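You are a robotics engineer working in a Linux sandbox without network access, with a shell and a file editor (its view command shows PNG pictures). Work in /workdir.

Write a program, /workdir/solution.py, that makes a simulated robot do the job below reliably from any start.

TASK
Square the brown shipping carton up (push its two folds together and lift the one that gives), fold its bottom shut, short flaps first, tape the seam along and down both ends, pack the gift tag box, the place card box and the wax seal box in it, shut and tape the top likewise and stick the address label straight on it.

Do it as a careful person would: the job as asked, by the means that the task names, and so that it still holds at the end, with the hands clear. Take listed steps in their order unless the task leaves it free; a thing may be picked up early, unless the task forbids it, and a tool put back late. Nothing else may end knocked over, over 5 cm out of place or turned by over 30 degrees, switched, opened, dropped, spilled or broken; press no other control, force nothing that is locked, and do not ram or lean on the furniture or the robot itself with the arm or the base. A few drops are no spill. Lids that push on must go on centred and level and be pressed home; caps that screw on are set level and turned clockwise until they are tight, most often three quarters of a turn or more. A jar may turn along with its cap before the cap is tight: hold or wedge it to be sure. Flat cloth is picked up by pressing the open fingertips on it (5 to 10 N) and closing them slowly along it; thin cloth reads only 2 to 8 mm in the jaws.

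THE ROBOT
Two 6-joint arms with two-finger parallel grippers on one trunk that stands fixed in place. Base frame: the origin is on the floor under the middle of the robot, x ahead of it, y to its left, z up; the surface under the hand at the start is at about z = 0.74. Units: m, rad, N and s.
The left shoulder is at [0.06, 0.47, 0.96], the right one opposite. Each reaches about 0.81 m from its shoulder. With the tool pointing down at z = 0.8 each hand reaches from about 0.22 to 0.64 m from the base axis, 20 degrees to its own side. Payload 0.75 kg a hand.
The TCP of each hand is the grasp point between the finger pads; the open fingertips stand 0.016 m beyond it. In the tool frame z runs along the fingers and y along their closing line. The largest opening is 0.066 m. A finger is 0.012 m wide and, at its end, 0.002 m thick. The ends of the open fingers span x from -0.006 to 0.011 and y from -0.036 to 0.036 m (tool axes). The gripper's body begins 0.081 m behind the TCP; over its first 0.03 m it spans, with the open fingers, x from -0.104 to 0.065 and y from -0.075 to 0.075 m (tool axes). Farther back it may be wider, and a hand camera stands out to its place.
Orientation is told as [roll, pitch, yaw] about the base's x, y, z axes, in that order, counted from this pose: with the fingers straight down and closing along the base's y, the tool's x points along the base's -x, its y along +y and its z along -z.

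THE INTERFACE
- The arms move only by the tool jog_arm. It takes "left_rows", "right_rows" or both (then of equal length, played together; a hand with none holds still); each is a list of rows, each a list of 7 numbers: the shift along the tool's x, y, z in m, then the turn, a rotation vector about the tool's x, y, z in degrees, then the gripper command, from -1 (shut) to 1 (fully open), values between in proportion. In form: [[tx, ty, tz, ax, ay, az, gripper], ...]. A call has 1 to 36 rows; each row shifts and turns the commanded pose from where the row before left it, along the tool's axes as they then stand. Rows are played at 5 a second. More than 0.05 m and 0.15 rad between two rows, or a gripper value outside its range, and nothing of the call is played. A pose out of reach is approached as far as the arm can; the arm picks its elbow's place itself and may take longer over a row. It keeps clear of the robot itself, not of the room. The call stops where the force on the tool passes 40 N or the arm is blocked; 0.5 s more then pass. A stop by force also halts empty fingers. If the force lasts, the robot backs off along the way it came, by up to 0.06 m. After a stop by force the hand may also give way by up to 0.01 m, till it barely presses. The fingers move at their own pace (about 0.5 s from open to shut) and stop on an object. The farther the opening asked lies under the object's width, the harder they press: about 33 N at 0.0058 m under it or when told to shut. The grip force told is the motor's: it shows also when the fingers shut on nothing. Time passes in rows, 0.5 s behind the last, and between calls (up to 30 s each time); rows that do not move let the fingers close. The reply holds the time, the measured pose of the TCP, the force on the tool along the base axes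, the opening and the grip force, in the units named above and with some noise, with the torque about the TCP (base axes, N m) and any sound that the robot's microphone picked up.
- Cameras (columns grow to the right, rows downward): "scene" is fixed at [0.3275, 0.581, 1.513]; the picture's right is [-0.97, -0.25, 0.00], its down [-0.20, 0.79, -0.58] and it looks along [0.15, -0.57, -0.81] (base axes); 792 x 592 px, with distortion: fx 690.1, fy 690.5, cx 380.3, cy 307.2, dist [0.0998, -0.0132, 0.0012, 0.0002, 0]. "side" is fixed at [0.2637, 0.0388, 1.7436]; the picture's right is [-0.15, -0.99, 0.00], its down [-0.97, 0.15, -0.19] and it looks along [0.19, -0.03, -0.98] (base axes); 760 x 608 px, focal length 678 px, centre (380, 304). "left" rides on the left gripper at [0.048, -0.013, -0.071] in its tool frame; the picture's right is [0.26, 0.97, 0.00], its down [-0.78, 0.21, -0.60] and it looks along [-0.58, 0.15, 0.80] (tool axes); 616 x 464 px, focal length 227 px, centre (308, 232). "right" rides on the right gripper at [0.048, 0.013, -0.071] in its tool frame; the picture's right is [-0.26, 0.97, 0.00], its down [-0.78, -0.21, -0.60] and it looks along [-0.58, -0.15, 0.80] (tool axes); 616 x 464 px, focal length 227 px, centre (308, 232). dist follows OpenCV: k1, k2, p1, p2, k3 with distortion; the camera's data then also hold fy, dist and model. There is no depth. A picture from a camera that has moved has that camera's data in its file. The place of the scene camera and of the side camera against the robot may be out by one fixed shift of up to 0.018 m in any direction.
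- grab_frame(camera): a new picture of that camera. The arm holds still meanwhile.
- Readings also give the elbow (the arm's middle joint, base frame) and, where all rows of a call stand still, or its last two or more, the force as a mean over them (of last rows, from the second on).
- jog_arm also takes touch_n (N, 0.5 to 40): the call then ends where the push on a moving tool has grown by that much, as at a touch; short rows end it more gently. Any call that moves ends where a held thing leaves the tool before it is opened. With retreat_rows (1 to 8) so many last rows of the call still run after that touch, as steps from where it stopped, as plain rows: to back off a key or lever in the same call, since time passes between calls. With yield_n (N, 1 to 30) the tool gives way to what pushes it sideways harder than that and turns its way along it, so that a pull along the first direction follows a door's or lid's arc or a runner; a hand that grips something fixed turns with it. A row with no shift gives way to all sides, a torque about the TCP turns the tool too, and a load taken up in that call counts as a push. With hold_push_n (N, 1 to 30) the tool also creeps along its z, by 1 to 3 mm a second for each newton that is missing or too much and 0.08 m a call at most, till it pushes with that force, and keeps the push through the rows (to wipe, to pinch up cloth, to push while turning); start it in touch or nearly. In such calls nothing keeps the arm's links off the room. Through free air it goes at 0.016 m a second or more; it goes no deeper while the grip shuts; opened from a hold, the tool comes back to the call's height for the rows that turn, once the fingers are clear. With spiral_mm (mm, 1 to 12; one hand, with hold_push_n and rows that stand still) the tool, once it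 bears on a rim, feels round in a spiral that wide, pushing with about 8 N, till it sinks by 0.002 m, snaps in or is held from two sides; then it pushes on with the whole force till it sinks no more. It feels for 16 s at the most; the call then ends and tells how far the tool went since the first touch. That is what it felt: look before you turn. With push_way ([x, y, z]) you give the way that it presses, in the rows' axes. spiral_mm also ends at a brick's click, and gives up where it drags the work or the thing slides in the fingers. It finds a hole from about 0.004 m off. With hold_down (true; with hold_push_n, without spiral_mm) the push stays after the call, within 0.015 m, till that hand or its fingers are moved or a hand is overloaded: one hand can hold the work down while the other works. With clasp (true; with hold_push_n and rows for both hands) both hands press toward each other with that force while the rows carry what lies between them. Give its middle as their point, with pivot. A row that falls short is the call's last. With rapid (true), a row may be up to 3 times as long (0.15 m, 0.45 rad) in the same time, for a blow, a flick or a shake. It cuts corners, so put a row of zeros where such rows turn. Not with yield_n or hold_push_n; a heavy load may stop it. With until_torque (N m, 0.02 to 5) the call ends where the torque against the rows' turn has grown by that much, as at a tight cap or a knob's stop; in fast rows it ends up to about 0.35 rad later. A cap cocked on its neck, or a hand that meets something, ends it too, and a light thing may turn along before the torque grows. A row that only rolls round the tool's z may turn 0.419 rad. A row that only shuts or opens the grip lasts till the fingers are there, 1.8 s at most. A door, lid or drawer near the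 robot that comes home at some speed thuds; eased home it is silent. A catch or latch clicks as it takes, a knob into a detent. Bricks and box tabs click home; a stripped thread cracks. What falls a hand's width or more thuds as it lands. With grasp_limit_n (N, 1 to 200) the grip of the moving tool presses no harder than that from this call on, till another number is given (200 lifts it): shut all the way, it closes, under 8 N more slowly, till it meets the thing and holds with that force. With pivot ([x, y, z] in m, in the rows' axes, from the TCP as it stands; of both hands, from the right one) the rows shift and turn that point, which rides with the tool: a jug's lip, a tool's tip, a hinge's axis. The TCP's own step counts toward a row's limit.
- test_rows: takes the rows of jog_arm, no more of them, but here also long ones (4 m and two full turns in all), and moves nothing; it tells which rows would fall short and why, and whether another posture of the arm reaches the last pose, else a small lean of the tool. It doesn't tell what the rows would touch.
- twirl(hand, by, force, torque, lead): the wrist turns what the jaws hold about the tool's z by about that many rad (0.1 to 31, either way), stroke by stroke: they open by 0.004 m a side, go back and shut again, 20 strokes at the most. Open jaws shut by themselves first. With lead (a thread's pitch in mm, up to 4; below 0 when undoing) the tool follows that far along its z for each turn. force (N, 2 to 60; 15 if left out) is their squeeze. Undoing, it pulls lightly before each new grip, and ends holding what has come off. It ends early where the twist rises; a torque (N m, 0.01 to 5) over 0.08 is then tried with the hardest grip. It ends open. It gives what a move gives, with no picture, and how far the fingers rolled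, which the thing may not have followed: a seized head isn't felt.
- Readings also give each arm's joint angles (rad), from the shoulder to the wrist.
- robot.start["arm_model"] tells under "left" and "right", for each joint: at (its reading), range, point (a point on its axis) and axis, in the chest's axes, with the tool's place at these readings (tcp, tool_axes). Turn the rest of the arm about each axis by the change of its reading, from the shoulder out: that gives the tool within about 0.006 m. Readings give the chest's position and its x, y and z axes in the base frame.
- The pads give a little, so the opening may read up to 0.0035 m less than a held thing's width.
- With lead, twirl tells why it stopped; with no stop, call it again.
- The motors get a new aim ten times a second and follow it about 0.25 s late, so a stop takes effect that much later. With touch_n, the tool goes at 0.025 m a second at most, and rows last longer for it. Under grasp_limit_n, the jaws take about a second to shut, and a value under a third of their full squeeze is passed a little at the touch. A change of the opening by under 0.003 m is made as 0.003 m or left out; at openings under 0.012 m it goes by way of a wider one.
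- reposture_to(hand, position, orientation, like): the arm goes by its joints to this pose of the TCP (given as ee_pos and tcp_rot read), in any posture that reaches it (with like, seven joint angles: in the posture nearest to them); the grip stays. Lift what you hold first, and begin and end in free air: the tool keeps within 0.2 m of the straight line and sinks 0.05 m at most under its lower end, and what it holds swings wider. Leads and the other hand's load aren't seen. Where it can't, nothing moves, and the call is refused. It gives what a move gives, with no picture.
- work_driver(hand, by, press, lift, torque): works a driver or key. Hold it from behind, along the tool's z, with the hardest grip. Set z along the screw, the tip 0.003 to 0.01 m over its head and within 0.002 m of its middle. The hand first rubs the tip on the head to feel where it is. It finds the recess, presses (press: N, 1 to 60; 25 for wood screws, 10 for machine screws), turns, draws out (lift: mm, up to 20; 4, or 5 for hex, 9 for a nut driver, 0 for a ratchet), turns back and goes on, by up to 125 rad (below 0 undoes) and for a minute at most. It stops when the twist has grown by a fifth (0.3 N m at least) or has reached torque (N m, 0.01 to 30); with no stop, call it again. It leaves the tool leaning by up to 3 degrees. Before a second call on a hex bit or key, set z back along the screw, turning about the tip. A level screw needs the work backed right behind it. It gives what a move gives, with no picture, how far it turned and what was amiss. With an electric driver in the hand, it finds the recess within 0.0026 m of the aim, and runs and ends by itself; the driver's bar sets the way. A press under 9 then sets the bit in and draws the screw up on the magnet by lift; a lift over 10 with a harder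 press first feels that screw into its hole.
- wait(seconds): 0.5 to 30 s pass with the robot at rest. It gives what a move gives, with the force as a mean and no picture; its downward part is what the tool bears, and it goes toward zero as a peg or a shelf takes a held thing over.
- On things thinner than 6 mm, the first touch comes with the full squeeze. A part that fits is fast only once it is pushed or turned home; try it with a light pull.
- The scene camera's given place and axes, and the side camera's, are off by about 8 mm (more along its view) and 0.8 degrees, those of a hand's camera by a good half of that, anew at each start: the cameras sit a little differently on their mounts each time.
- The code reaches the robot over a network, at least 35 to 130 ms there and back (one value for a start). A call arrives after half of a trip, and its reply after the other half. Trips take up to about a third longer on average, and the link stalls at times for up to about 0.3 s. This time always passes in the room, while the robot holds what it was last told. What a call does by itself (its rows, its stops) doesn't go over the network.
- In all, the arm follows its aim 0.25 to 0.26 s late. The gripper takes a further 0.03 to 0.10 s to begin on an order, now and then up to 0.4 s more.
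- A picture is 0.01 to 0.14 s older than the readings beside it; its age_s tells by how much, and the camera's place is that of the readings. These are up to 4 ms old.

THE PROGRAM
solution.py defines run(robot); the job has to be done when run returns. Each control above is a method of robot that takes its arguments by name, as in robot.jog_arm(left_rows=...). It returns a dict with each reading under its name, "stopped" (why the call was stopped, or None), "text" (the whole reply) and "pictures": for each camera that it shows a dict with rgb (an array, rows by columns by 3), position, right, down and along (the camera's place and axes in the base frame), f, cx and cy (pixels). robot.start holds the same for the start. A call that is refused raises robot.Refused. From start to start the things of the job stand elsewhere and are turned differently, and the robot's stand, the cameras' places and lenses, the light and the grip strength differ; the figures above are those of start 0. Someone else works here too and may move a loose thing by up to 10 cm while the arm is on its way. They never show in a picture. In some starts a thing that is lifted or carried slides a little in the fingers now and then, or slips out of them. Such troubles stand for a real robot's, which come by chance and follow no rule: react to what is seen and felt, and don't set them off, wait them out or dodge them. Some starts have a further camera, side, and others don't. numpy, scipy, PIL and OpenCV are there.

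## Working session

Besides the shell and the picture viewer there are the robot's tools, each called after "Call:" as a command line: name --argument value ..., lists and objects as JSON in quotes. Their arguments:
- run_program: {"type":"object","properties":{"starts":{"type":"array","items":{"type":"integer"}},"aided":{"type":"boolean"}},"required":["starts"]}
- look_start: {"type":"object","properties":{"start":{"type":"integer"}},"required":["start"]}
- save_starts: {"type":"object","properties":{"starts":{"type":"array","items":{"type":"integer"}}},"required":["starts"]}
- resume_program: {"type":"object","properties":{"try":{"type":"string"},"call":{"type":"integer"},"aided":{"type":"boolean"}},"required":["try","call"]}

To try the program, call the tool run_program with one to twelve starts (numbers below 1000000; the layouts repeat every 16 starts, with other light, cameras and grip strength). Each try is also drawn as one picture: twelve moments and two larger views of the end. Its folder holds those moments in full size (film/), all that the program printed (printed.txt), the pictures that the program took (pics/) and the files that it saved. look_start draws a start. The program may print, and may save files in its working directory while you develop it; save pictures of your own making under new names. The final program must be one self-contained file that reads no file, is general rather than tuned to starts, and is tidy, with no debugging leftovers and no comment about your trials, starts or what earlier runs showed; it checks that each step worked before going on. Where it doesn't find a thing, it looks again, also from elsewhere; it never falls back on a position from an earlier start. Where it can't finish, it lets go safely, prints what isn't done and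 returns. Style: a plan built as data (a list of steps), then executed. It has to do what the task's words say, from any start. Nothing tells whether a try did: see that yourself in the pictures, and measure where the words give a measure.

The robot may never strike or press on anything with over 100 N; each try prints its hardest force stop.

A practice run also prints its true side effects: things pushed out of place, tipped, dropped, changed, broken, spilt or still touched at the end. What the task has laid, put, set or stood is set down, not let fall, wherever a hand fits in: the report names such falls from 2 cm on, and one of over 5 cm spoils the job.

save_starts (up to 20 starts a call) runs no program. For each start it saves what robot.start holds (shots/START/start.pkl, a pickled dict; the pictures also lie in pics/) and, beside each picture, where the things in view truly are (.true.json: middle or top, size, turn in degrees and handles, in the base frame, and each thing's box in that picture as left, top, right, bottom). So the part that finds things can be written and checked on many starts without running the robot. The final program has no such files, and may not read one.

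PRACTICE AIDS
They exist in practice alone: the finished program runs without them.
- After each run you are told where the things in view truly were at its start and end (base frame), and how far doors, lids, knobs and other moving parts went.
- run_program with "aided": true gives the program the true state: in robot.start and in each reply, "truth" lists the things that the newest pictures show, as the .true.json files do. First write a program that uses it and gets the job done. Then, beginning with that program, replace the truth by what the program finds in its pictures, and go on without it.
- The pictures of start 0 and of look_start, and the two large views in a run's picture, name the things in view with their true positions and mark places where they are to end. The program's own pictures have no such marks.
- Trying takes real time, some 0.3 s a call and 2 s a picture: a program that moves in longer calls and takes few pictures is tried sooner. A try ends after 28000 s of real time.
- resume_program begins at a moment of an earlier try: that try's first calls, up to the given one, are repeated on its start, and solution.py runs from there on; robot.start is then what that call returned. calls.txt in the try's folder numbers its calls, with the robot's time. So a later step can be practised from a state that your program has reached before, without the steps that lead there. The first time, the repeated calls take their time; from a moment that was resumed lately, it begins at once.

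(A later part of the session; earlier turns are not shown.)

View /workdir/runs/105_start231/film.png

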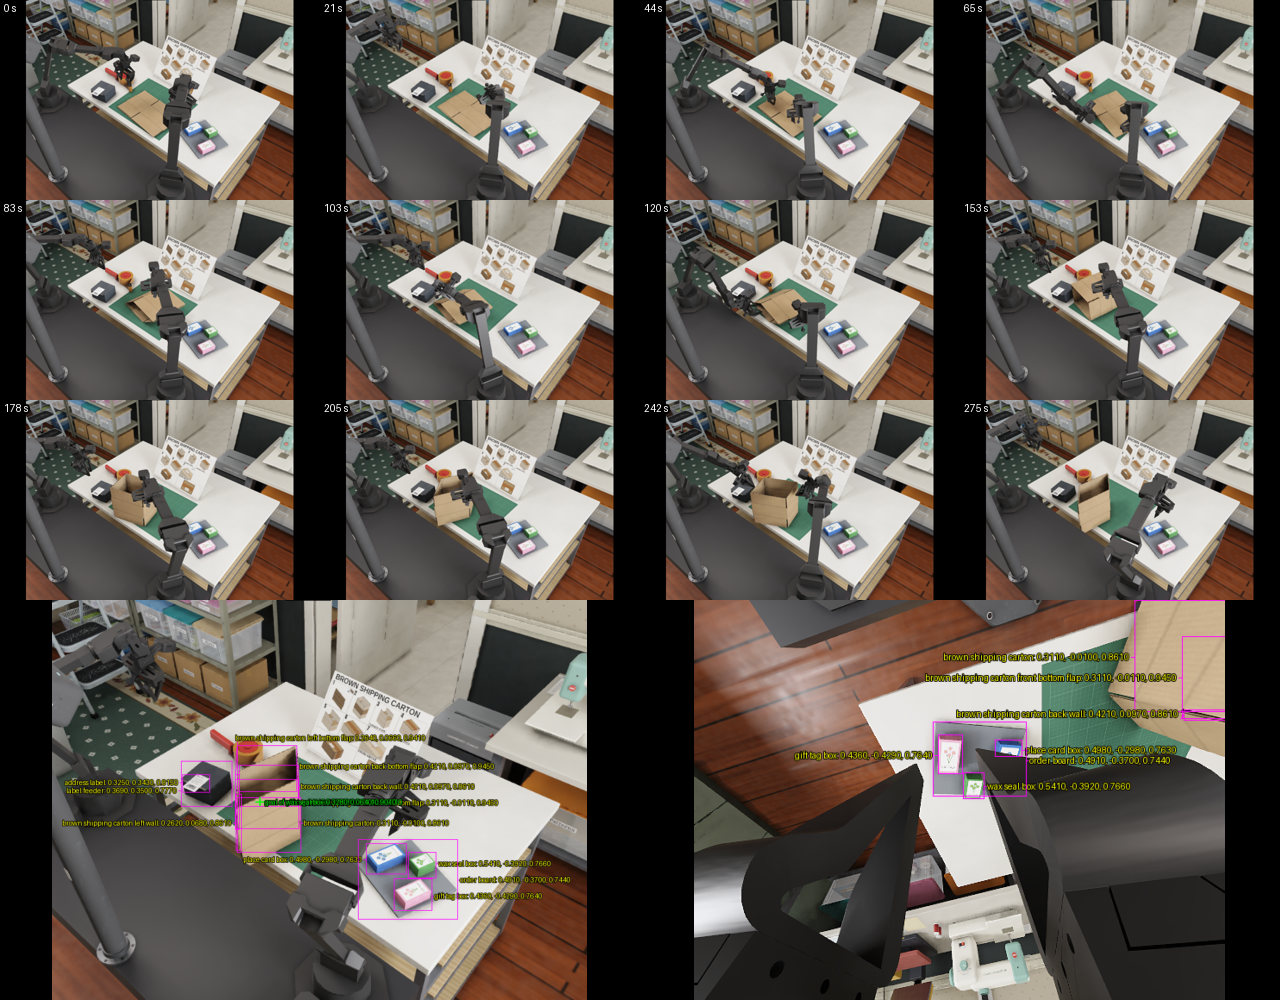

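```bash
cd /workdir && cat src/h_square.py src/i_turn.py; cat pe.py mos.py; python3 pe.py 105 231
```

```text
# ---------------------------------------------------------------- squaring the carton up

SHEARS = (2, 20, 35, 50, 65, 85)
FIRST_BEND, LAST_BEND = 100, 139                        # the creases keep about 40 and 90 degrees of these


def on_ledge(carton, forward, height):
    """The shut fingertips before the flat carton, where its lowest flap stands out from under the others."""
    return tips_at(carton.level((0.025, forward - 0.13, height)), aim(slant(carton.w, 43), -carton.u))


def on_lower_flap(carton):
    """The open fingertips on the lowest flap of the slanted carton."""
    R = aim(slant(carton.w, 53), -EZ)
    return Pose(carton.level((0, -0.107, CARD)) - R @ vec(0.008, 0, 0.016), R)


def at_fold(carton, angle):
    """The corner of the shut fingertips at the right fold, with the right wall lifted so far."""
    R, t, radius = aim(slant(-carton.u, 14 + 0.8 * angle), carton.u), rad(angle), np.interp(angle, (20, 60), (0.148, 0.139))
    return Pose(carton.level((0.106 + radius * np.cos(t), -0.023, radius * np.sin(t) - 0.002)) - R @ vec(-0.001, 0, 0.016), R)


def on_wall(carton, angle):
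    """The shut fingertips on the right wall, lifted so far."""
    wall = carton.pose @ Pose(LENGTH / 2 * EX, rot(-rad(angle) * EY))
    return tips_at(wall((0.135, -0.028, -0.004)), aim(slant(-carton.u, min(60, 15 + 0.8 * angle)), carton.u))


def bending_costs(cell, carton, sites):
    pin = on_lower_flap(carton)
    hands = [(cell.left, pin), (cell.left, pin + (0.025 * EZ - 0.022 * carton.w)),
             (cell.right, on_wall(carton, LAST_BEND)), (cell.right, on_wall(carton, 35) + 0.04 * carton.u)]
    return site_costs(cell, carton.sheared(38), sites, hands + rolling_hands(cell, carton.sheared(86)), carton.sheared(LAST_BEND).blocks())


def lifting_costs(cell, carton, sites):
    hands = [(cell.left, on_ledge(carton, 0, 0.005)), (cell.right, at_fold(carton, 2) + 0.008 * carton.u),
             (cell.right, at_fold(carton, 45)), (cell.right, on_wall(carton, FIRST_BEND)),
             (cell.right, flap_holds(cell, carton.sheared(38))[cell.right][0])]
    return site_costs(cell, carton, sites, hands, carton.sheared(FIRST_BEND + 6).blocks())


def on_flat(carton, arm):
    """The open fingertips on the flat carton, near the fold on the hand's side."""
    point = carton.level((0.085 - 0.125 * arm.side, -0.03, 0.007))
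    return tips_at(point, aim(slant(outward(arm, point), 13), -outward(arm, point)))


def drag_flat(cell, carton, site):
    """Both hands press on the flat carton and draw it to a site."""
    ways = []
    for arm in (cell.left, cell.right):
        touch, arm.grip = on_flat(carton, arm), 0.5
        ways.append(Way(arm, [[touch + 0.09 * EZ, touch + 0.025 * EZ, touch + 0.003 * EZ, touch.pushing(-6 * EZ)]]))
    cell.approach("carton", *ways)
    cell.move({way.arm: way.path[2:] for way in ways}, 0.04)
    slide(cell, [cell.left, cell.right], cell.carton, site, 3, 0.04)
    cell.move({way.arm: [way.arm.goal + 0.002 * EZ, way.arm.goal + 0.08 * EZ] for way in ways}, 0.1)
    return cell.locate(site)


def pin_ledge(cell, rise):
    """The left fingertips go in over the lowest flap and press on it; if they bear on top of the others, they try lower."""
    arm, carton = cell.left, cell.carton
    for height in (0.0075, 0.006, 0.0045):
        cell.move({arm: on_ledge(carton, 0, height) + rise}, 0.03)
        cell.settle(arm)
        pin = (on_ledge(carton, 0.016, 0.005) + rise).pushing(1.5 * carton.w - 13 * EZ)
        cell.move({arm: [on_ledge(carton, 0.016, height) + rise, pin]}, 0.02)
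        if arm.miss[2] < 0.004:
            return arm.goal
        cell.move({arm: [on_ledge(carton, forward, 0.017) + rise for forward in (0.016, -0.002)]}, 0.03)
    raise Trouble("the fingertips do not get onto the lowest flap")


def lift_fold(cell):
    """The left hand pins the lowest flap down; the right one pushes the right fold in, lifts it and bends the walls up."""
    left, right = cell.left, cell.right
    carton = cell.known("carton", *map(cell.carton.sheared, SHEARS))
    if carton.shear > rad(14):
        return
    site, gain = best_site(cell, carton, [lifting_costs, holding(*((arm, on_flat(carton, arm)) for arm in (left, right)))], [bending_costs])
    if gain > 0.8 * DETOUR:
        carton = drag_flat(cell, carton, site)
    left.grip = right.grip = -1.0

    def touches(carton):
        return {left: on_ledge(carton, -0.001, 0.002), right: at_fold(carton, 1.7) + 0.009 * carton.u}

    cell.approach("carton", *(Way(arm, [[touch + 0.1 * EZ, touch + 0.02 * EZ, touch]]) for arm, touch in touches(carton).items()))
    carton = cell.carton
    cell.move({arm: [touch + 0.004 * EZ, touch.pushing(-4 * EZ)] for arm, touch in touches(carton).items()}, 0.03)
    rise = {arm: np.clip(arm.miss[2], -0.004, 0.004) * EZ for arm in (left, right)}
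    cell.move({left: on_ledge(carton, 0, 0.006) + rise[left], right: (touches(carton)[right] + rise[right]).pushing(-2 * EZ)}, 0.03)
    pin = pin_ledge(cell, rise[left])

    def arc(carton, *angles):
        return [(at_fold(carton, angle) + rise[right]).pushing(-3 * carton.u) for angle in angles]

    cell.move({right: arc(carton, 2, 8, 18, 30)}, 0.04)
    lifted, support = cell.spot(cell.views(), [carton.sheared(28), carton], 0.03)
    if support >= SEEN and lifted.shear > rad(14):
        carton = lifted
        bend = [on_wall(carton, angle).pushing(-2 * carton.u) for angle in range(70, FIRST_BEND + 1, 10)]
        cell.move({right: arc(carton, 36, 48, 60) + bend}, 0.07)
        cell.call("wait", seconds=1)
        cell.move({right: [on_wall(carton, angle) for angle in (85, 70, 55, 40)]}, 0.1)
    else:
        cell.move({right: eased(arc(carton, 18, 8, 2))}, 0.05)
    cell.move({left: [pin + 0.003 * EZ, pin + (0.025 * EZ - 0.014 * carton.w), pin + (0.12 * EZ - 0.03 * carton.w)],
               right: [right.goal, right.goal + (0.03 * carton.u + 0.02 * EZ), right.goal + (0.04 * carton.u + 0.12 * EZ)]}, 0.12)
    if cell.locate(*map(carton.sheared, (35, 50, 20, 2))).shear < rad(14):
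        raise Trouble("the carton is still flat")


def bend_square(cell):
    """The left hand holds the lower wall; the right one bends the others far over, so that they spring back to upright."""
    left, right = cell.left, cell.right
    lift_fold(cell)
    carton = cell.carton
    if carton.shear > rad(80):
        return
    carton = bring(cell, bending_costs)
    left.grip, right.grip = 1.0, -1.0
    u, w, pin = carton.u, carton.w, on_lower_flap(carton)
    arc = [on_wall(carton, angle).pushing(-2 * u) for angle in np.linspace(deg(carton.shear), LAST_BEND, 11)]
    back = [on_wall(carton, angle) for angle in (120, 105, 90, 78)]
    hold = Way(left, [[pin + (0.14 * EZ - 0.05 * w), pin + (0.025 * EZ - 0.022 * w), pin + 0.008 * EZ, pin, pin.pushing(-10 * EZ)]])
    bend = Way(right, [[arc[0] + (0.05 * u + 0.12 * EZ), arc[0] + 0.04 * u] + arc + back + [back[-1] + (0.06 * u + 0.1 * EZ)]])
    cell.approach("carton", hold, bend)
    cell.move({left: hold.path[2:]}, 0.05)
    cell.move({right: bend.path[2:-5]}, 0.1)
    cell.call("wait", seconds=13)
    cell.move({right: bend.path[-5:-1]}, 0.1)
    cell.move({left: hold.path[3::-1], right: bend.path[-1]}, 0.12)
    if cell.locate(*map(cell.carton.sheared, SHEARS[::-1])).shear < rad(76):
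        raise Trouble("the carton is not square")
# ---------------------------------------------------------------- turning the carton over

def rolling_hold(carton, lean=25):
    """In the lying carton's frame: the pose in which the left hand pinches the upper of the flaps toward the robot."""
    point = vec(WIDTH * np.cos(carton.shear) - 0.018, 0.026 - HEIGHT / 2 - FLAP, WIDTH * np.sin(carton.shear) + CARD / 2)
    return tips_at(point, aim(heading(rad(90 - lean)), -EX))


def rolled(carton):
    """The carton as it stands when it has been rolled away from the robot, and the point that it rolls on."""
    stance, end = ("upturned", HEIGHT / 2 + FLAP) if carton.stance == "lying" else ("upright", HEIGHT / 2 + CARD)
    middle = carton.level((WIDTH / 2 * np.cos(carton.shear), end + CARD + WIDTH / 2, 0))
    return Carton(stance, np.r_[middle[:2], carton.x[2:4]]), vec(0, end, -CARD)


def rolling_path(carton, site, hold):
    pivot, start, end = rolled(carton)[1], carton.pose @ hold, site.pose @ hold
    path = [backed(start, 0.045) + 0.08 * EZ, backed(start, 0.045), start]
    for angle in range(6, 91, 6):
        t = np.clip((angle - 12) / 60, 0, 1)
        R = carton.level.toward(site.level, t).R @ rot(-rad(angle) * EX)
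        path.append(Pose(carton.pose(pivot) * (1 - t) + site.pose(pivot) * t - R @ pivot, R) @ hold)
    return path + [backed(end, 0.05)]


def rolling_hands(cell, carton):
    """The left hand's poses as it begins to roll the lying carton."""
    path = rolling_path(carton, rolled(carton)[0], rolling_hold(carton))
    return [(cell.left, path[k]) for k in (1, 2, 5)]


def roll_up(cell, stance):
    """The left hand takes the lying carton by a flap, and rolls it onto its far end at a site that suits the work to come."""
    arm, carton = cell.left, cell.carton
    if carton.stance != stance:
        carton = cell.known("carton", rolled(carton)[0])
    if carton.stance == stance:
        return
    standing = rolled(carton)[0]
    work = [packing_costs] * (stance == "upright") + [closing_costs, taping_costs]
    site = best_site(cell, standing, [holding((arm, standing.pose @ rolling_hold(carton))), work[0]], work[1:])[0]
    arm.grip = 0.2
    way = Way(arm, [rolling_path(carton, site, rolling_hold(carton, lean)) for lean in (25, 33, 15, 41)], cell.obstacles("carton"))
    cell.approach("carton", way)
    cell.move({arm: way.path[2]}, 0.08)
    cell.pinch(arm)
    cell.move({arm: way.path[3:-1]}, 0.1)
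    cell.release([arm], 0.04)
    cell.move({arm: way.path[-1]}, 0.1)
    cell.things["carton"] = site
    if cell.locate(site, carton).stance != stance:
        raise Trouble("the carton has not stayed standing")


def tipped(carton):
    """The upturned carton as it lies when it has been tipped away from the robot."""
    middle = carton.level((WIDTH / 2 * np.cos(carton.shear), WIDTH / 2 + CARD + FLAP + HEIGHT / 2, 0))
    return Carton("tipped", np.r_[middle[:2], carton.x[2], np.pi - carton.shear])


def tipping_path(carton, site, arm):
    """The shut fingertips press on an end wall, at its upper near corner, and go round the carton's far foot, which they
    draw over the table so that the carton comes to lie at the site."""
    first = carton.level @ Pose((WIDTH / 2 + CARD) * EY)
    last = site.level @ tipped(carton).level.inv() @ first

    def at(angle, force=0.0, off=0.0):
        foot = first.toward(last, np.clip((angle - 8) / 52, 0, 1)) @ Pose(R=rot(-rad(angle) * EX))
        point, inward = foot((-arm.side * (END + off) - 0.057 / np.tan(carton.shear), 0.015 - WIDTH, 0.15)), arm.side * foot.R[:, 0]
        return tips_at(point, aim(slant(inward, 80), foot.R[:, 1])).pushing(force * inward)

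    return ([at(0, off=0.04) + 0.09 * EZ, at(0, off=0.02), at(0)] + [at(angle, 8) for angle in range(0, 91, 5)]
            + [at(90), at(90, off=0.025), at(90, off=0.04) + 0.1 * EZ])


def tip_over(cell):
    """Both hands clasp the taped carton by its ends and tip it onto its far wall."""
    carton, arms = cell.carton, (cell.left, cell.right)
    if carton.stance == "upturned":
        carton = cell.known("carton", tipped(carton))
    if carton.stance == "tipped":
        return
    lying = tipped(carton)
    hands = [(arm, pose) for arm in arms for pose in tipping_path(carton, lying, arm)[-10::4]]
    site = best_site(cell, lying, [holding(*hands, *rolling_hands(cell, lying))])[0]
    cell.left.grip = cell.right.grip = -1.0
    ways = [Way(arm, [tipping_path(carton, site, arm)]) for arm in arms]
    cell.approach("carton", *ways)
    for first, last, speed in ((2, 4, 0.04), (4, -2, 0.08), (-2, None, 0.15)):
        cell.move({way.arm: way.path[first:last] for way in ways}, speed)
    carton, cell.things["carton"] = cell.carton, site
    if cell.locate(site, carton).stance != "tipped":
        raise Trouble("the carton has not tipped over")


# pe.py run start... : the look at the tape after each pass (the four pictures that follow a check of the gun's hold with no taping behind it)
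import sys,glob,re,os
def peers(run,start):
    d=glob.glob(f'/workdir/runs/{int(run):03d}_start{start}')[0]
    names=sorted(os.path.basename(p)[:-4] for p in glob.glob(d+'/pics/*.png'))
    groups=[]
    for n in names:
        k,c=n.split('_')[:2]; k=int(k)
        if groups and k-groups[-1][-1][0]==1 and c not in [x[1] for x in groups[-1]] and c!='scene': groups[-1].append((k,c))
        else: groups.append([(k,c)])
    return d,groups
if __name__=='__main__':
    d,groups=peers(sys.argv[1],sys.argv[2])
    for g in groups: print(g[0][0],'+'.join(c[:2] for _,c in g),end=' | ')
# mos.py run start cols scale name... : a mosaic of the program's own pictures
import sys,cv2,glob,numpy as np
d=glob.glob(f'/workdir/runs/{int(sys.argv[1]):03d}_start{sys.argv[2]}')[0]; cols=int(sys.argv[3]); w=int(sys.argv[4]); ims=[]
for n in sys.argv[5:]:
    im=cv2.resize(cv2.imread(glob.glob(f'{d}/pics/{n}*.png')[0]),(w,w*3//4),interpolation=cv2.INTER_AREA); cv2.putText(im,n,(4,16),0,0.55,(0,255,255),2); ims.append(im)
ims+=[np.zeros_like(ims[0])]*(-len(ims)%cols)
cv2.imwrite('/workdir/shots.png',np.vstack([np.hstack(ims[i:i+cols]) for i in range(0,len(ims),cols)]))
0 le | 0 ri | 0 sc | 0 si | 3 sc+si | 6 le | 8 le | 11 le | 13 le | 16 le | 19 ri | 22 ri | 24 ri | 26 ri | 29 ri | 31 sc+si | 34 le+ri | 40 sc+si+le+ri | 49 sc+si+le+ri | 57 sc+si+le+ri | 68 sc+si+le+ri | 79 sc+si+le+ri | 89 sc+si+le+ri | 104 sc+si+le+ri | 109 sc+si+le+ri | 119 sc+si+le+ri | 134 sc+si+le+ri | 142 sc+si+le+ri | 153 sc+si+le+ri | 160 sc+si+le+ri | 169 sc+si+le+ri | 174 sc+si+le+ri | 179 sc+si+le+ri | 186 sc+si+le+ri | 198 sc+si+le+ri | 205 sc+si+le+ri | 213 sc+si+le+ri | 218 sc+si+le+ri | 223 sc+si+le+ri | 
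```

```bash
cd /workdir && python3 mos.py 105 231 4 480 119_sc 120_si 134_sc 135_si 142_sc 143_si 153_sc 154_si 160_sc 161_si 169_sc 170_si 174_sc 175_si 179_sc 180_si && sed -n 110,206p runs/105_start231/calls.txt | awk '{printf "%s:%s:%s ", $1,$2,substr($4,1,4)}'
```

```text
110:129.1:jog_ 111:142.6:wait 112:145.0:jog_ 113:148.3:jog_ 114:150.2:jog_ 115:151.3:repo 116:153.3:jog_ 117:153.3:grab 118:153.4:grab 119:153.5:grab 120:153.6:grab 121:160.7:jog_ 122:161.7:jog_ 123:162.5:jog_ 124:162.5:grab 125:162.7:grab 126:162.7:grab 127:162.8:grab 128:164.2:jog_ 129:165.6:jog_ 130:172.2:jog_ 131:173.6:jog_ 132:174.8:jog_ 133:177.8:jog_ 134:177.9:grab 135:178.0:grab 136:178.1:grab 137:178.2:grab 138:181.8:jog_ 139:182.8:jog_ 140:183.5:jog_ 141:183.6:grab 142:183.7:grab 143:183.8:grab 144:183.9:grab 145:186.8:jog_ 146:190.3:wait 147:192.2:jog_ 148:195.1:jog_ 149:195.2:grab 150:195.2:grab 151:195.3:grab 152:195.4:grab 153:200.3:jog_ 154:200.3:grab 155:200.4:grab 156:200.5:grab 157:200.6:grab 158:205.3:jog_ 159:205.4:grab 160:205.5:grab 161:205.6:grab 162:205.7:grab 163:212.0:jog_ 164:214.4:jog_ 165:215.2:jog_ 166:215.2:grab 167:215.4:grab 168:215.4:grab 169:215.5:grab 170:219.3:jog_ 171:220.8:jog_ 172:227.3:jog_ 173:228.1:jog_ 174:229.4:jog_ 175:230.6:jog_ 176:233.7:jog_ 177:233.8:grab 178:233.8:grab 179:233.9:grab 180:234.0:grab 181:239.7:jog_ 182:240.8:jog_ 183:241.5:jog_ 184:241.6:grab 185:241.7:grab 186:241.8:grab 187:241.9:grab 188:244.7:jog_ 189:248.3:wait 190:250.1:jog_ 191:253.8:jog_ 192:253.8:grab 193:253.9:grab 194:254.0:grab 195:254.1:grab 196:258.5:jog_ 197:258.6:grab 198:258.7:grab 199:258.8:grab 200:258.9:grab 201:266.1:jog_ 202:266.2:grab 203:266.3:grab 204:266.4:grab 205:266.5:grab 206:275.2:jog_ 
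```

View /workdir/shots.png

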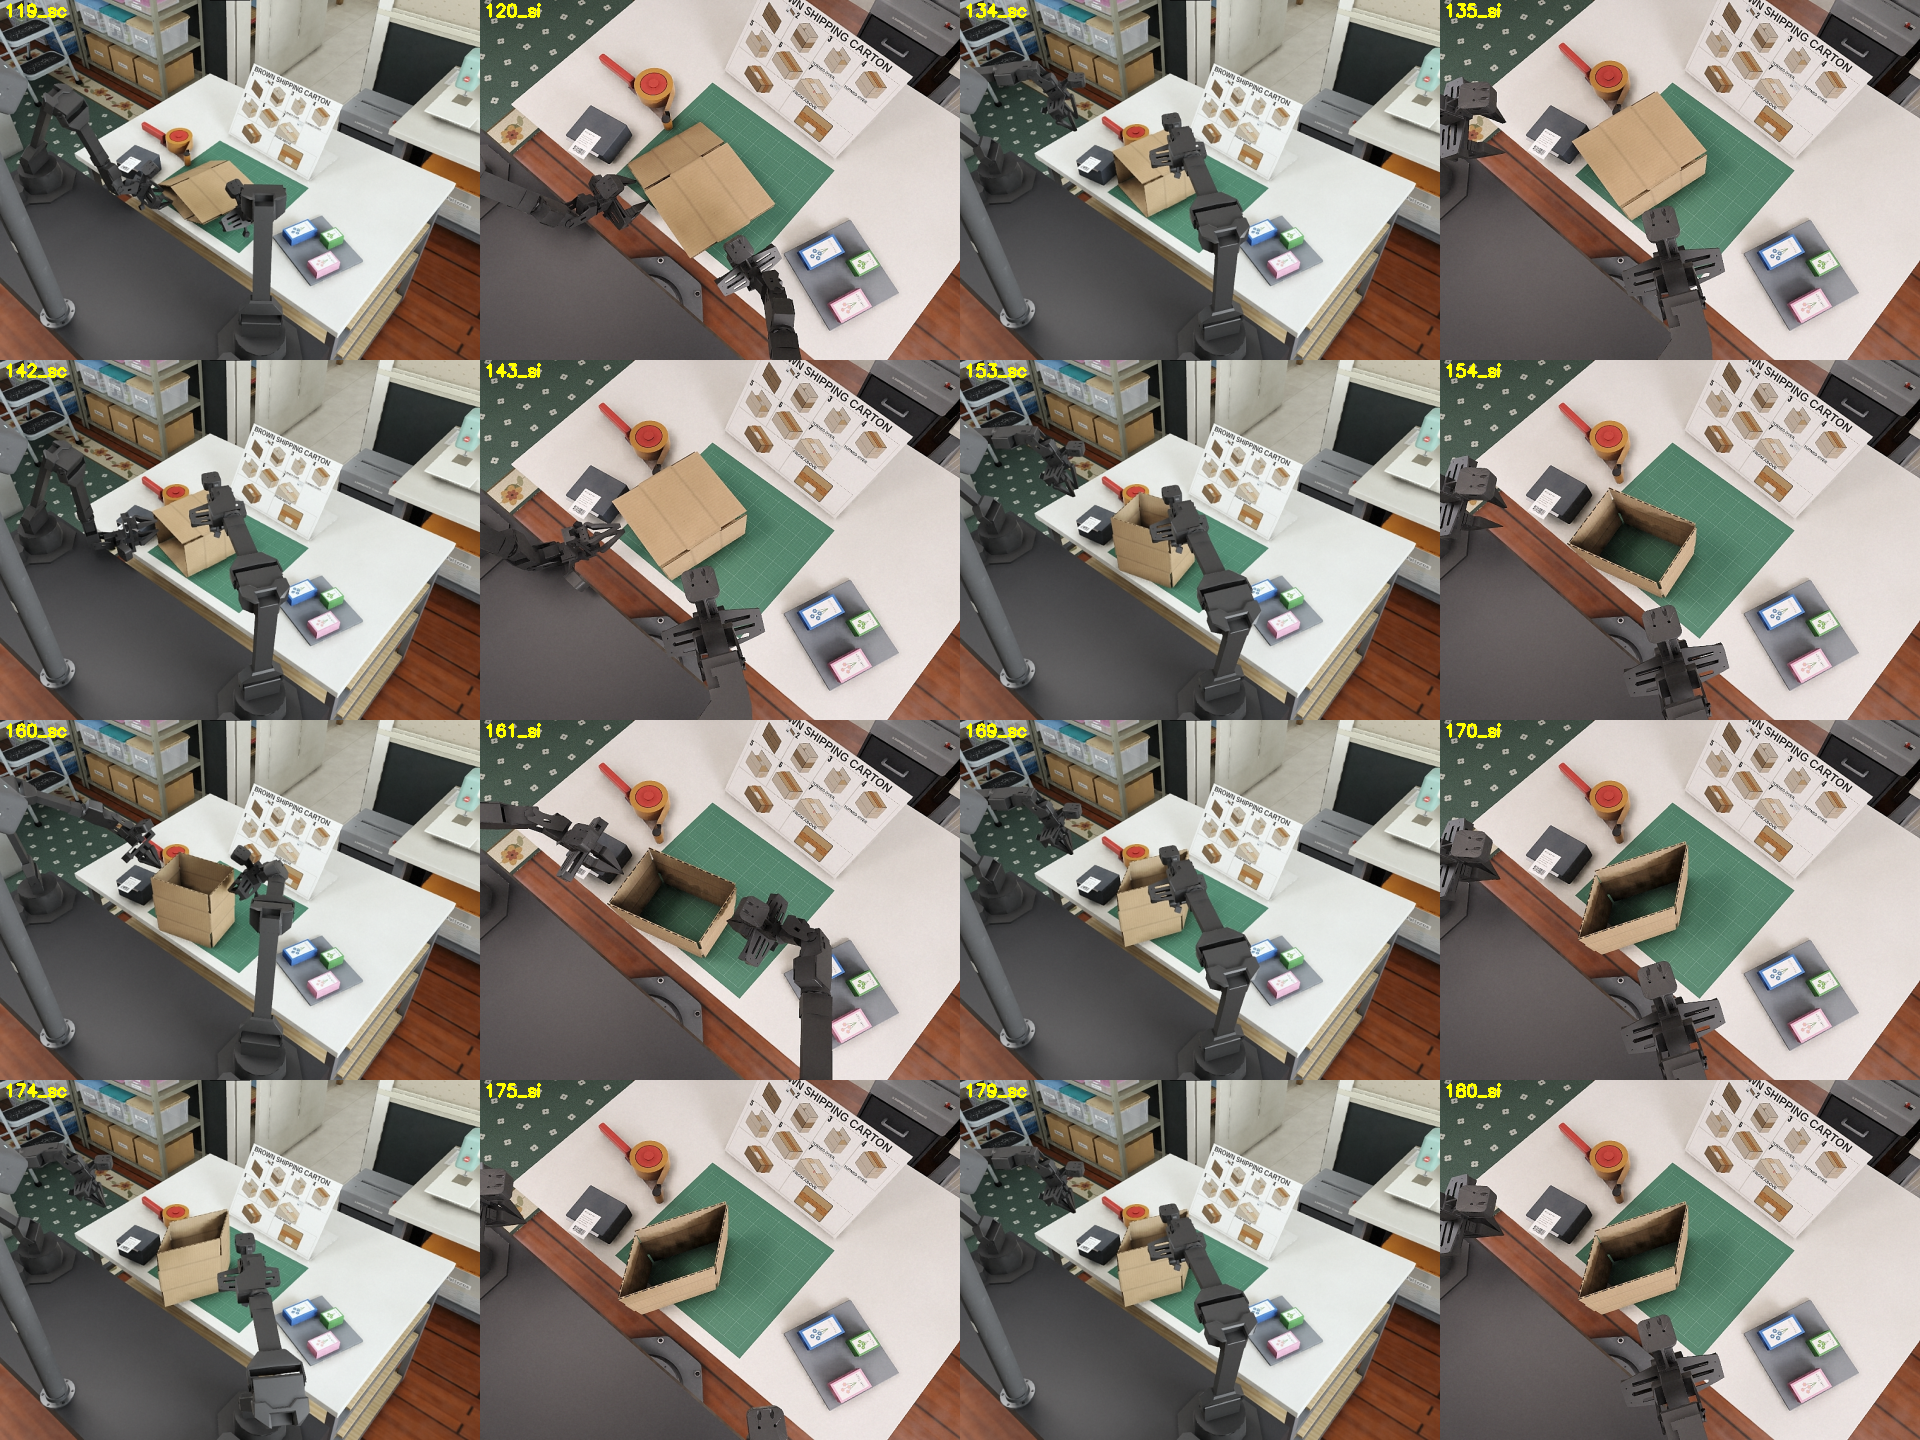

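```bash
cd /workdir && cat offl.py; cat t200.py | head -40; cat src/d_models.py src/e_shapes.py
```

```text
# offline fixed-camera views of the saved starts
from truthlib import *
def fixed_views(s):
    path=f'/tmp/fv{s}.pkl'
    if not os.path.exists(path):
        st=pickle.load(open(f'shots/{s}/start.pkl','rb'))
        V=[View(n,p,camera_pose(p)) for n,p in st['pictures'].items() if n not in SIDE]; mat=find_mat(V)
        for v in V: align_to_mat(v,mat,0.012,0.015,(25,12,6,3,2)); v.balance(table_white(v,mat))
        keep(V,'tmp'); os.replace('views_tmp.pkl',path); pickle.dump(mat,open(path+'m','wb'))
    return kept(path),pickle.load(open(path+'m','rb'))
from lib import *
import sys
L=pickle.load(open(f'runs/{sys.argv[1]}/log.pkl','rb')); T={}
for e in L:
    for t in e['rep'].get('truth',[]): T[short(t['name'])]=t
    if any(int(a)<=e['n']<=int(b) for a,b in zip(sys.argv[2::2],sys.argv[3::2])) and e['name']=='jog_arm':
        C=T['C']; R=rot(rad(C['yaw'])*EZ); r=e['rep']; g=T['red_tape_gun']; A=e['arms']['left']
        q=inverse('left',read_pose(r,'left'),np.delete(r['left_joint angles'],2))[0]
        print(e['n'],e['hands'],'C',C['centre'][:2],C['yaw'],'gunyaw',round(g['yaw']-C['yaw']),'FL',np.round(R.T@r['left_wrist_force']),'FR',np.round(R.T@r['right_wrist_force']),'gap',r['left_finger_gap'],'dq',np.round(deg(q-A['aim']),1),r.get('heard','')[:40])
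# ---------------------------------------------------------------- colours

def is_card(f):
    return (f[..., 1] < -0.05) & (f[..., 1] > -0.33) & (f[..., 2] > 0.08) & (f[..., 2] - f[..., 1] > 0.2)


def is_tape(f):
    return (f[..., 2] > 0.42) & (f[..., 1] < -0.12) & (f[..., 2] > -1.25 * f[..., 1])


def is_carton(f):
    return is_card(f) | is_tape(f)


def is_red(f):
    return (f[..., 1] < -0.33) & (f[..., 2] < -0.4 * f[..., 1]) & (f[..., 2] > -0.08)


def is_amber(f):
    return (f[..., 1] < -0.15) & (f[..., 2] > 0.28) & (f[..., 2] > -1.1 * f[..., 1])


def is_dark(f):
    return (f[..., 0] < -0.45) & (np.abs(f[..., 1]) < 0.13) & (f[..., 2] < 0.08) & (f[..., 2] > -0.3)


def is_white(f):
    return (f[..., 0] > -0.3) & (np.abs(f[..., 1]) < 0.1) & (np.abs(f[..., 2]) < 0.12)


def tint(f, hue):
    """How strongly a colour shows that hue: about 1 on it, 0 on grey and on other hues."""
    along, across = f[..., 1:] @ hue / (hue @ hue), f[..., 1:] @ (hue[::-1] * (1, -1)) / (hue @ hue)
    return np.maximum(0, along - 2 * np.maximum(0, np.abs(across) - 0.12 * along))


def red_edge(inner, outer):
    return is_red(inner) & ~is_red(outer)


def amber_edge(inner, outer):
    return is_amber(inner) & (outer[..., 2] - outer[..., 1] < 0.6 * (inner[..., 2] - inner[..., 1]))


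def card_edge(inner, outer):
    return is_carton(inner) & ((outer[..., 2] - outer[..., 1] < 0.16) | ((outer[..., 1] < -0.36) & ~is_tape(outer)))


def dark_edge(inner, outer):
    return is_dark(inner) & ((outer[..., 0] - inner[..., 0] > 0.4) | (np.abs(outer[..., 1]) > 0.2))


def white_edge(inner, outer):
    return is_white(inner) & ((inner[..., 0] - outer[..., 0] > 0.35) | (norm(outer[..., 1:] - inner[..., 1:], axis=-1) > 0.15))


# ---------------------------------------------------------------- fitting models to pictures

CORNERS = np.array([[x, y, z] for x in (-1, 1) for y in (-1, 1) for z in (-1, 1)], float)
NEAR, WIDE = (0.01, 0.005, 0.003), (0.02, 0.01, 0.005, 0.003)       # how far edges are sought, round by round


def span(x, y, z):
    """The block, a pose and half sizes, between so much and so much on each axis."""
    low, high = np.array([x, y, z], float).T
    return Pose((low + high) / 2), (high - low) / 2


def placed(pose, blocks):
    return [(pose @ p, half) for p, half in blocks]


def corners(blocks):
    return [pose(CORNERS * half) for pose, half in blocks]


def surface(blocks, step):
    """Points spread over the middle planes of flat blocks."""
    def spread(half):
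        return np.linspace(-half + 0.003, half - 0.003, max(2, round(2 * half / step)))

    return np.vstack([pose(table_grid(spread(half[0]), spread(half[1]), 0).reshape(-1, 3)) for pose, half in blocks])


def drum(radius, *heights):
    """The corners of a disc or a cylinder about the z axis."""
    return np.array([radius * heading(a) + z * EZ for z in heights for a in np.arange(0, 2 * np.pi, np.pi / 16)])


def level(x):
    """The frame on the table at x[:2], turned by x[2]."""
    return Pose(vec(x[0], x[1], TABLE), rot(x[2] * EZ))


def outline(view, solids, step):
    """Points on the outline that convex solids show together. Each lies between two of their corners, counted through
    all solids: returns these, how far between them, and the place and the outward normal in the picture."""
    mask, ends, parts, first = view.hidden.copy(), [np.zeros((0, 2), int)], [np.zeros(0)], 0
    for solid in solids:
        if view.depth(solid).min() > 0.005:
            hull = view.cover(solid, mask)
            hull = np.r_[hull, hull[0]]
            way = np.r_[0, np.cumsum(norm(np.diff(solid[hull], axis=0), axis=1))]
            edge, part = np.divmod(np.interp(np.arange(step / 2, way[-1], step), way, np.arange(len(hull))), 1)
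            ends.append(first + np.column_stack([hull[edge.astype(int)], hull[edge.astype(int) + 1]]))
            parts.append(part)
        first += len(solid)
    ends, parts, points = np.vstack(ends), np.concatenate(parts)[:, None], np.vstack(solids)
    a, b = points[ends[:, 0]], points[ends[:, 1]]
    uv = view.project(a + parts * (b - a))
    along = view.project(a + (parts + 0.01) * (b - a)) - uv
    n = along[:, ::-1] * (1, -1) / (norm(along, axis=1, keepdims=True) + 1e-12)
    free = view.inside(uv, 4) & (view.sample(uv + 2 * n, mask) + view.sample(uv + 4 * n, mask) + view.sample(uv - 3 * n, view.hidden) == 0)
    return ends[free], parts[free], uv[free], n[free]


def edge_marks(view, uv, n, reach, gate):
    """Which of these edge points are found in the picture, and where. gate(inner, outer) tells an edge by its colours."""
    d, f, seen = view.profile(uv, n, reach + 2.5, view.stack)
    seen &= view.sample(uv[:, None] + d[None, :, None] * n[:, None], view.hidden) == 0
    good = gate(f[:, :-10, :3], f[:, 10:, :3]) & seen[:, :-10] & seen[:, 10:]
    slope = norm(f[:, 6:-4, 3:] - f[:, 4:-6, 3:], axis=-1)
    off, height = peak(d[5:-5], slope * good / (1 + (d[5:-5] / (1.5 * reach)) ** 2))
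    return height > 4, uv + off[:, None] * n


def fit_outline(views, model, x0, spread, reaches, step):
    """Fits model(x), a list of (gate, convex solids), to the views. Returns x and the share of its outline that was found."""
    x, spread, marks = np.array(x0, float), np.asarray(spread) + 1e-6, []

    def misses(x):
        points = [np.vstack(solids) for _, solids in model(x)]
        return np.concatenate([((view.project(points[k][ends[:, 0]] * (1 - parts) + points[k][ends[:, 1]] * parts) - uv) * n).sum(1) / px
                               for view, k, ends, parts, uv, n, px in marks])

    for reach in reaches:
        marks, offered = [], 8
        for k, (gate, solids) in enumerate(model(x)):
            for view in views:
                ends, parts, uv, n = outline(view, solids, step)
                if len(ends):
                    px = float(np.clip(round(reach * view.f[0] / np.median(view.depth(np.vstack(solids)[ends[:, 0]]))), 2, 30))
                    found, uv = edge_marks(view, uv, n, px, gate)
                    marks.append((view, k, ends[found], parts[found], uv[found], n[found], max(0.6, px / 5)))
                    offered += len(ends)
        if sum(len(mark[2]) for mark in marks) < 8:
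            return np.array(x0, float), 0.0
        x = x0 + least_squares(lambda y: np.r_[0.6 * soften(misses(x0 + y * spread)), y], (x - x0) / spread, max_nfev=15).x * spread
    return x, np.sum(np.abs(misses(x)) < 1.5) / offered


def agreement(views, test, points):
    """For each point, the mean over the views of: 1 where its colour passes the test, 0 where it is unseen, else -0.3."""
    total = 0
    for view in views:
        if test not in view.maps:
            view.maps[test] = cv2.GaussianBlur(np.float32((1.3 * test(view.stack[..., :3]) - 0.3) * (view.hidden == 0)), (0, 0), 1.5)
        uv = view.project(points)
        total = total + view.sample(uv, view.maps[test]) * view.inside(uv) * (view.depth(points) > 0.02)
    return total / len(views)


def coverage(views, test, solids):
    """By how many square metres the colours that pass the test outweigh the others where the solids show."""
    total = 0.0
    for view in views:
        shown = view.behind(solids).hidden > view.hidden
        total += (2.0 * test(view.stack[shown][:, :3]) - 1).sum() * (view.depth(np.vstack(solids)).mean() / view.f[0]) ** 2
    return total


def search(views, patches, places, yaws):
    """For each yaw, the score and the place and yaw near it at which patches, [(colour test, points)], fall best on their colours."""
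    def best(places, yaw):
        scores = np.mean([agreement(views, test, places[:, None] + points @ rot(yaw * EZ).T).mean(1) for test, points in patches], 0)
        return scores.max(), np.r_[places[scores.argmax(), :2], yaw]

    for score, x in sorted((best(places, yaw) for yaw in yaws), key=lambda found: -found[0])[:6]:
        for size in (1, 0.5, 0.25):
            shifts = np.arange(-2, 3) * 0.008 * size
            near = table_grid(x[0] + shifts, x[1] + shifts, TABLE).reshape(-1, 3)
            score, x = max((best(near, x[2] + k * rad(6) * size) for k in (0, -1, 1)), key=lambda found: found[0])
        yield score, x


def find(views, guesses, places):
    """Looks for a thing, in any of the guessed states, at these places. Returns the best fit and its support."""
    found = [(score, guess.at(x)) for guess in guesses for score, x in search(views, guess.patches(), places, guess.yaws)]
    return max((thing.fitted(views, WIDE) for _, thing in sorted(found, key=lambda f: -f[0])[:6]), key=lambda fit: fit[1])


# ---------------------------------------------------------------- the carton

LENGTH, WIDTH, HEIGHT, CARD, FLAP = 0.21, 0.15, 0.091, 0.0035, 0.076
END, SQUARE = LENGTH / 2 + CARD, np.pi / 2


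def carton_blocks(pose, shear, flaps):
    """The carton's walls and flaps. Its frame lies in the middle of the first wall's inner face: x toward the second
    wall, y along the creases, z into the carton. shear is 90 degrees when square; flaps[end][wall] is 0 for a flap in
    line with its wall and 90 degrees for a shut one."""
    side = WIDTH * vec(np.cos(shear), 0, np.sin(shear))
    creases = [-LENGTH / 2 * EX, LENGTH / 2 * EX, LENGTH / 2 * EX + side, -LENGTH / 2 * EX + side]
    blocks = []
    for k in range(4):
        a, b = creases[k], creases[(k + 1) % 4]
        x = unit(b - a)
        z = vec(-x[2], 0, x[0])
        wall = pose @ Pose((a + b) / 2 - CARD / 2 * z, np.column_stack([x, EY, z]))
        wide, high = (LENGTH / 2, HEIGHT / 2) if k % 2 == 0 else (WIDTH / 2, HEIGHT / 2 - 0.004)
        blocks.append((wall, vec(wide, high, CARD / 2)))
        for end, sign in enumerate((-1, 1)):
            flap = wall @ Pose(sign * high * EY, rot(sign * flaps[end][k] * EX)) @ Pose(sign * FLAP / 2 * EY)
            blocks.append((flap, vec(wide - (0.002 if k % 2 == 0 else 0.005), FLAP / 2, CARD / 2)))
    return blocks


class Carton:
    """Where and how the carton is. It is "lying" on a long wall, "upturned" on its top flaps, "tipped" on a long wall
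    with its bottom shut, or "upright". x holds its place, the heading of its length, its shear and the angles of the four
    flaps that are toward the robot or up: lower or near, right, upper or far, and left."""
    name, yaws = "carton", rad(np.arange(-130, -29, 20))

    def __init__(self, stance, x):
        self.stance, self.x = stance, np.r_[x, np.zeros(8 - len(x))]
        self.shear, self.flaps = self.x[3], self.x[4:]
        self.level = level(self.x)                      # on the table, under the lower wall's or the carton's middle
        self.u, self.w = self.level.R[:, 0], self.level.R[:, 1]
        rim = HEIGHT + (FLAP if stance == "upturned" else CARD / 2)
        self.top = self.level.p + (rim + CARD / 2) * EZ
        if stance in ("lying", "tipped"):
            self.pose = self.level + CARD * EZ
        else:
            half = WIDTH / 2 * vec(np.cos(self.shear), np.sin(self.shear), 0)
            self.pose = self.level @ Pose((rim - HEIGHT / 2) * EZ - half, rot(-SQUARE * EX))

    def at(self, x):
        return Carton(self.stance, np.r_[x[:3], self.x[3:]])

    def sheared(self, degrees):
        return Carton(self.stance, np.r_[self.x[:3], rad(degrees), self.flaps])

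    def folded(self, *degrees):
        return Carton(self.stance, np.r_[self.x[:4], rad(degrees)])

    def blocks(self):
        return carton_blocks(self.pose, self.shear, [self.flaps, [SQUARE * (self.stance in ("tipped", "upright"))] * 4])

    def patches(self):
        return [(is_carton, self.level.inv()(surface(self.blocks(), 0.04)))]

    def feet(self):
        """The points on its near side that have to be over the table."""
        return self.level([(k * 0.07, {"lying": -0.125, "tipped": -0.09}.get(self.stance, -0.06), 0) for k in (-1, 1)])

    def hinge(self, k):
        """Standing: the frame in the middle of a flap's crease, with x into the carton and z up."""
        wall, half = self.blocks()[3 * k]
        return Pose(wall(-half[1] * EY), aim(EZ, wall.R[:, 2]))

    def fitted(self, views, reaches=NEAR):
        """The carton near this one whose outline fits the views best, and how much of its outline was found."""
        loose = np.where(self.flaps > rad(80), 0.01, np.where(self.flaps > rad(20), 0.2, 0.06))
        x, support = fit_outline(views, lambda x: [(card_edge, corners(Carton(self.stance, x).blocks()))], self.x,
                                 np.r_[0.01, 0.01, 0.1, 0.1 if self.shear > rad(8) else 0.02, loose], reaches, 0.008)
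        return Carton(self.stance, x), support


# ---------------------------------------------------------------- the other things

class Kind:
    """A rigid thing's parts with the gates of their edges, its patches of colour, its blocks, how high its frame lies and
    how surely so, the turns at which it is sought, its width in the fingers and its mass."""

    def __init__(self, parts=(), patches=(), blocks=(), height=0.0, loose=0.001, yaws=range(-180, 180, 20), width=0.0, mass=0.0):
        self.parts, self.patches, self.blocks, self.height, self.loose = parts, patches, list(blocks), height, loose
        self.yaws, self.width, self.mass = rad(yaws), width, mass


def box_kind(size, hue):
    def is_tinted(f):
        return tint(f, vec(*hue)) > 0.4

    def tinted_edge(inner, outer):
        return tint(inner, vec(*hue)) > 0.2 + 1.5 * tint(outer, vec(*hue))

    block = (Pose(), vec(*size) / 2)
    filling = np.vstack([surface([(Pose(z * EZ), block[1] - 0.003)], 0.012) for z in (-0.008, 0.008)])
    return Kind([(tinted_edge, corners([block]))], [(is_tinted, filling)], [block], size[2] / 2 + 0.005, 0.004,
                range(-90, 90, 30), size[0] - 0.002, 0.05)


# The gun's frame lies in the middle of its roll, with x toward its nose, y away from its roller and z up as it lies.
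ROLLER, ROLLER_RADIUS = vec(0.104, -0.06, 0), 0.0125
HANDLE = span((-0.186, -0.059), (-0.0375, -0.0178), (-0.0135, 0.0135))
HANDLE_PIECES = [(HANDLE[0] + k * HANDLE[1] * EX, HANDLE[1] / (5, 1, 1)) for k in (-0.8, -0.4, 0, 0.4, 0.8)]
GUN = Kind([(red_edge, [drum(0.038, 0.0255)]), (red_edge, corners(HANDLE_PIECES)), (amber_edge, [drum(0.0538, -0.0255, 0.0255)])],
           [(is_red, drum(0.022, 0.0255)[::4]), (is_red, surface([HANDLE], 0.016))],
           [(Pose(R=rot(rad(a) * EZ)), vec(0.05, 0.021, 0.029)) for a in range(0, 180, 45)]
           + [HANDLE, (Pose((0.025, -0.032, 0), rot(rad(-7.3) * EZ)), vec(0.08, 0.02, 0.029)), (Pose(ROLLER), vec(0.012, 0.012, 0.029))],
           0.029, width=0.021, mass=0.4)

# The feeder's frame lies on the table, with y from the label's free end toward the feeder's back.
HOUSING, SHEET = span((-0.0595, 0.0595), (-0.049, 0.058), (0, 0.074)), span((-0.025, 0.025), (-0.083, -0.007), (0.0754, 0.0756))
FEEDER = Kind([(dark_edge, corners([HOUSING])), (white_edge, corners([SHEET]))],
              [(is_dark, np.array([(x, y, 0.074) for x in (-0.042, 0, 0.042) for y in (-0.03, 0.008, 0.04) if x or y > 0])),
               (is_white, surface([span((-0.018, 0.018), (-0.046, -0.012), (0.0755, 0.0755))], 0.012))], [HOUSING, SHEET])
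NOTHING = Kind()
BOXES = ("gift tag box", "place card box", "wax seal box")
KINDS = {"tape gun": GUN, "label feeder": FEEDER, "board": Kind(blocks=[span((-0.11, 0.11), (-0.11, 0.11), (0, 0.008))]),
         "label": Kind([(white_edge, corners([(Pose(), SHEET[1])]))]),
         "gift tag box": box_kind((0.05, 0.085, 0.032), (-0.25, -0.13)), "place card box": box_kind((0.054, 0.1, 0.03), (0.35, -0.41)),
         "wax seal box": box_kind((0.045, 0.06, 0.036), (0.45, 0.5))}


class Thing:
    """A thing of a kind at a pose."""

    def __init__(self, name, pose=Pose()):
        self.name, self.pose = name, pose
        self.x = np.r_[pose.p[:2], np.arctan2(pose.R[1, 0], pose.R[0, 0])]
        self.level, self.yaws = level(self.x), self.x[2] + KINDS[name].yaws

    def at(self, x):
        return Thing(self.name, level(x) + KINDS[self.name].height * EZ)

    def blocks(self):
        return placed(self.pose, KINDS[self.name].blocks)

    def patches(self):
        return [(test, points + KINDS[self.name].height * EZ) for test, points in KINDS[self.name].patches]

    def fitted(self, views, reaches=NEAR, spread=None, pivot=np.zeros(3)):
        """The thing near this one whose outline fits the views best, and how much of its outline was found."""
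        def moved(x):
            return self.pose @ Pose(x[:3] + pivot, rot(x[3:])) @ Pose(-pivot)

        kind = KINDS[self.name]
        x, support = fit_outline(views, lambda x: [(gate, [moved(x)(solid) for solid in solids]) for gate, solids in kind.parts],
                                 np.zeros(6), (0.01, 0.01, kind.loose, 0, 0, 0.2) if spread is None else spread, reaches, 0.005)
        return Thing(self.name, moved(x)), support
# ---------------------------------------------------------------- the shapes of the arms

BODY = [span((-0.2, 0.18), (-0.6, 0.6), (0.5, 0.83))] + [span((-0.1, 0.165), (y - 0.06, y + 0.06), (0.8, 0.89)) for y in (-0.47, 0.47)]


def hand_blocks(opening):
    fingers = [span(x, sorted((k * opening / 2, k * (opening / 2 + thick))), z) for k in (-1, 1) for x, thick, z in (
        ((-0.002, 0.009), 0.003, (0.008, 0.016)), ((-0.007, 0.014), 0.009, (-0.006, 0.008)),
        ((-0.015, 0.021), 0.017, (-0.026, -0.006)), ((-0.027, 0.033), 0.028, (-0.07, -0.026)))]
    return fingers + [span((-0.03, 0.045), (-0.075, 0.075), (-0.1, -0.07)), span((0.035, 0.062), (-0.025, 0.025), (-0.09, -0.068)),
                      span((-0.105, -0.03), (-0.022, 0.022), (-0.14, -0.095)), span((-0.035, 0.035), (-0.04, 0.04), (-0.225, -0.1))]


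def hand_points():
    """Points on the outside of the hand. The fingers taper, so only the rear corners of their blocks count."""
    solids = corners(hand_blocks(0.02))
    return np.vstack([TIP] + [solid[::2] for solid in solids[:8]] + solids[8:] + [(a[::2] + a[1::2]) / 2 for a in solids[8:]])


def arm_blocks(arm, q):
    """The hand with what it holds, the forearm and the upper arm at these joint readings."""
    points, axes, tcp = chain(arm.hand, q + arm.error[:6])
    links = [(Pose((a + b) / 2, aim(b - a, axes[1])), vec(0.032, 0.03, norm(b - a) / 2)) for a, b in (points[2:4], points[1:3])]
    return placed(Pose(arm.error[6:9]), placed(tcp, hand_blocks(0.034 + 0.032 * arm.grip) + arm.held) + links)


def clearance(some, others):
    """A lower bound on the distance between two lists of blocks; below 0 where they overlap."""
    (pa, Ra, ha), (pb, Rb, hb) = ((np.array([p.p for p, _ in blocks]), np.array([p.R.T for p, _ in blocks]),
                                   np.array([half for _, half in blocks])) for blocks in (some, others))
    Ra, Rb = np.broadcast_arrays(Ra[:, None], Rb[None])
    crossed = np.cross(Ra[:, :, :, None], Rb[:, :, None]).reshape(*Ra.shape[:2], 9, 3)
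    length = norm(crossed, axis=-1, keepdims=True)
    axes = np.concatenate([Ra, Rb, np.where(length > 1e-3, crossed / (length + 1e-12), EZ)], 2)
    reach = ((np.abs(axes @ Ra.swapaxes(2, 3)) * ha[:, None, None]).sum(-1)
             + (np.abs(axes @ Rb.swapaxes(2, 3)) * hb[None, :, None]).sum(-1))
    return (np.abs((axes * (pb[None] - pa[:, None])[:, :, None]).sum(-1)) - reach).max(-1).min()
```

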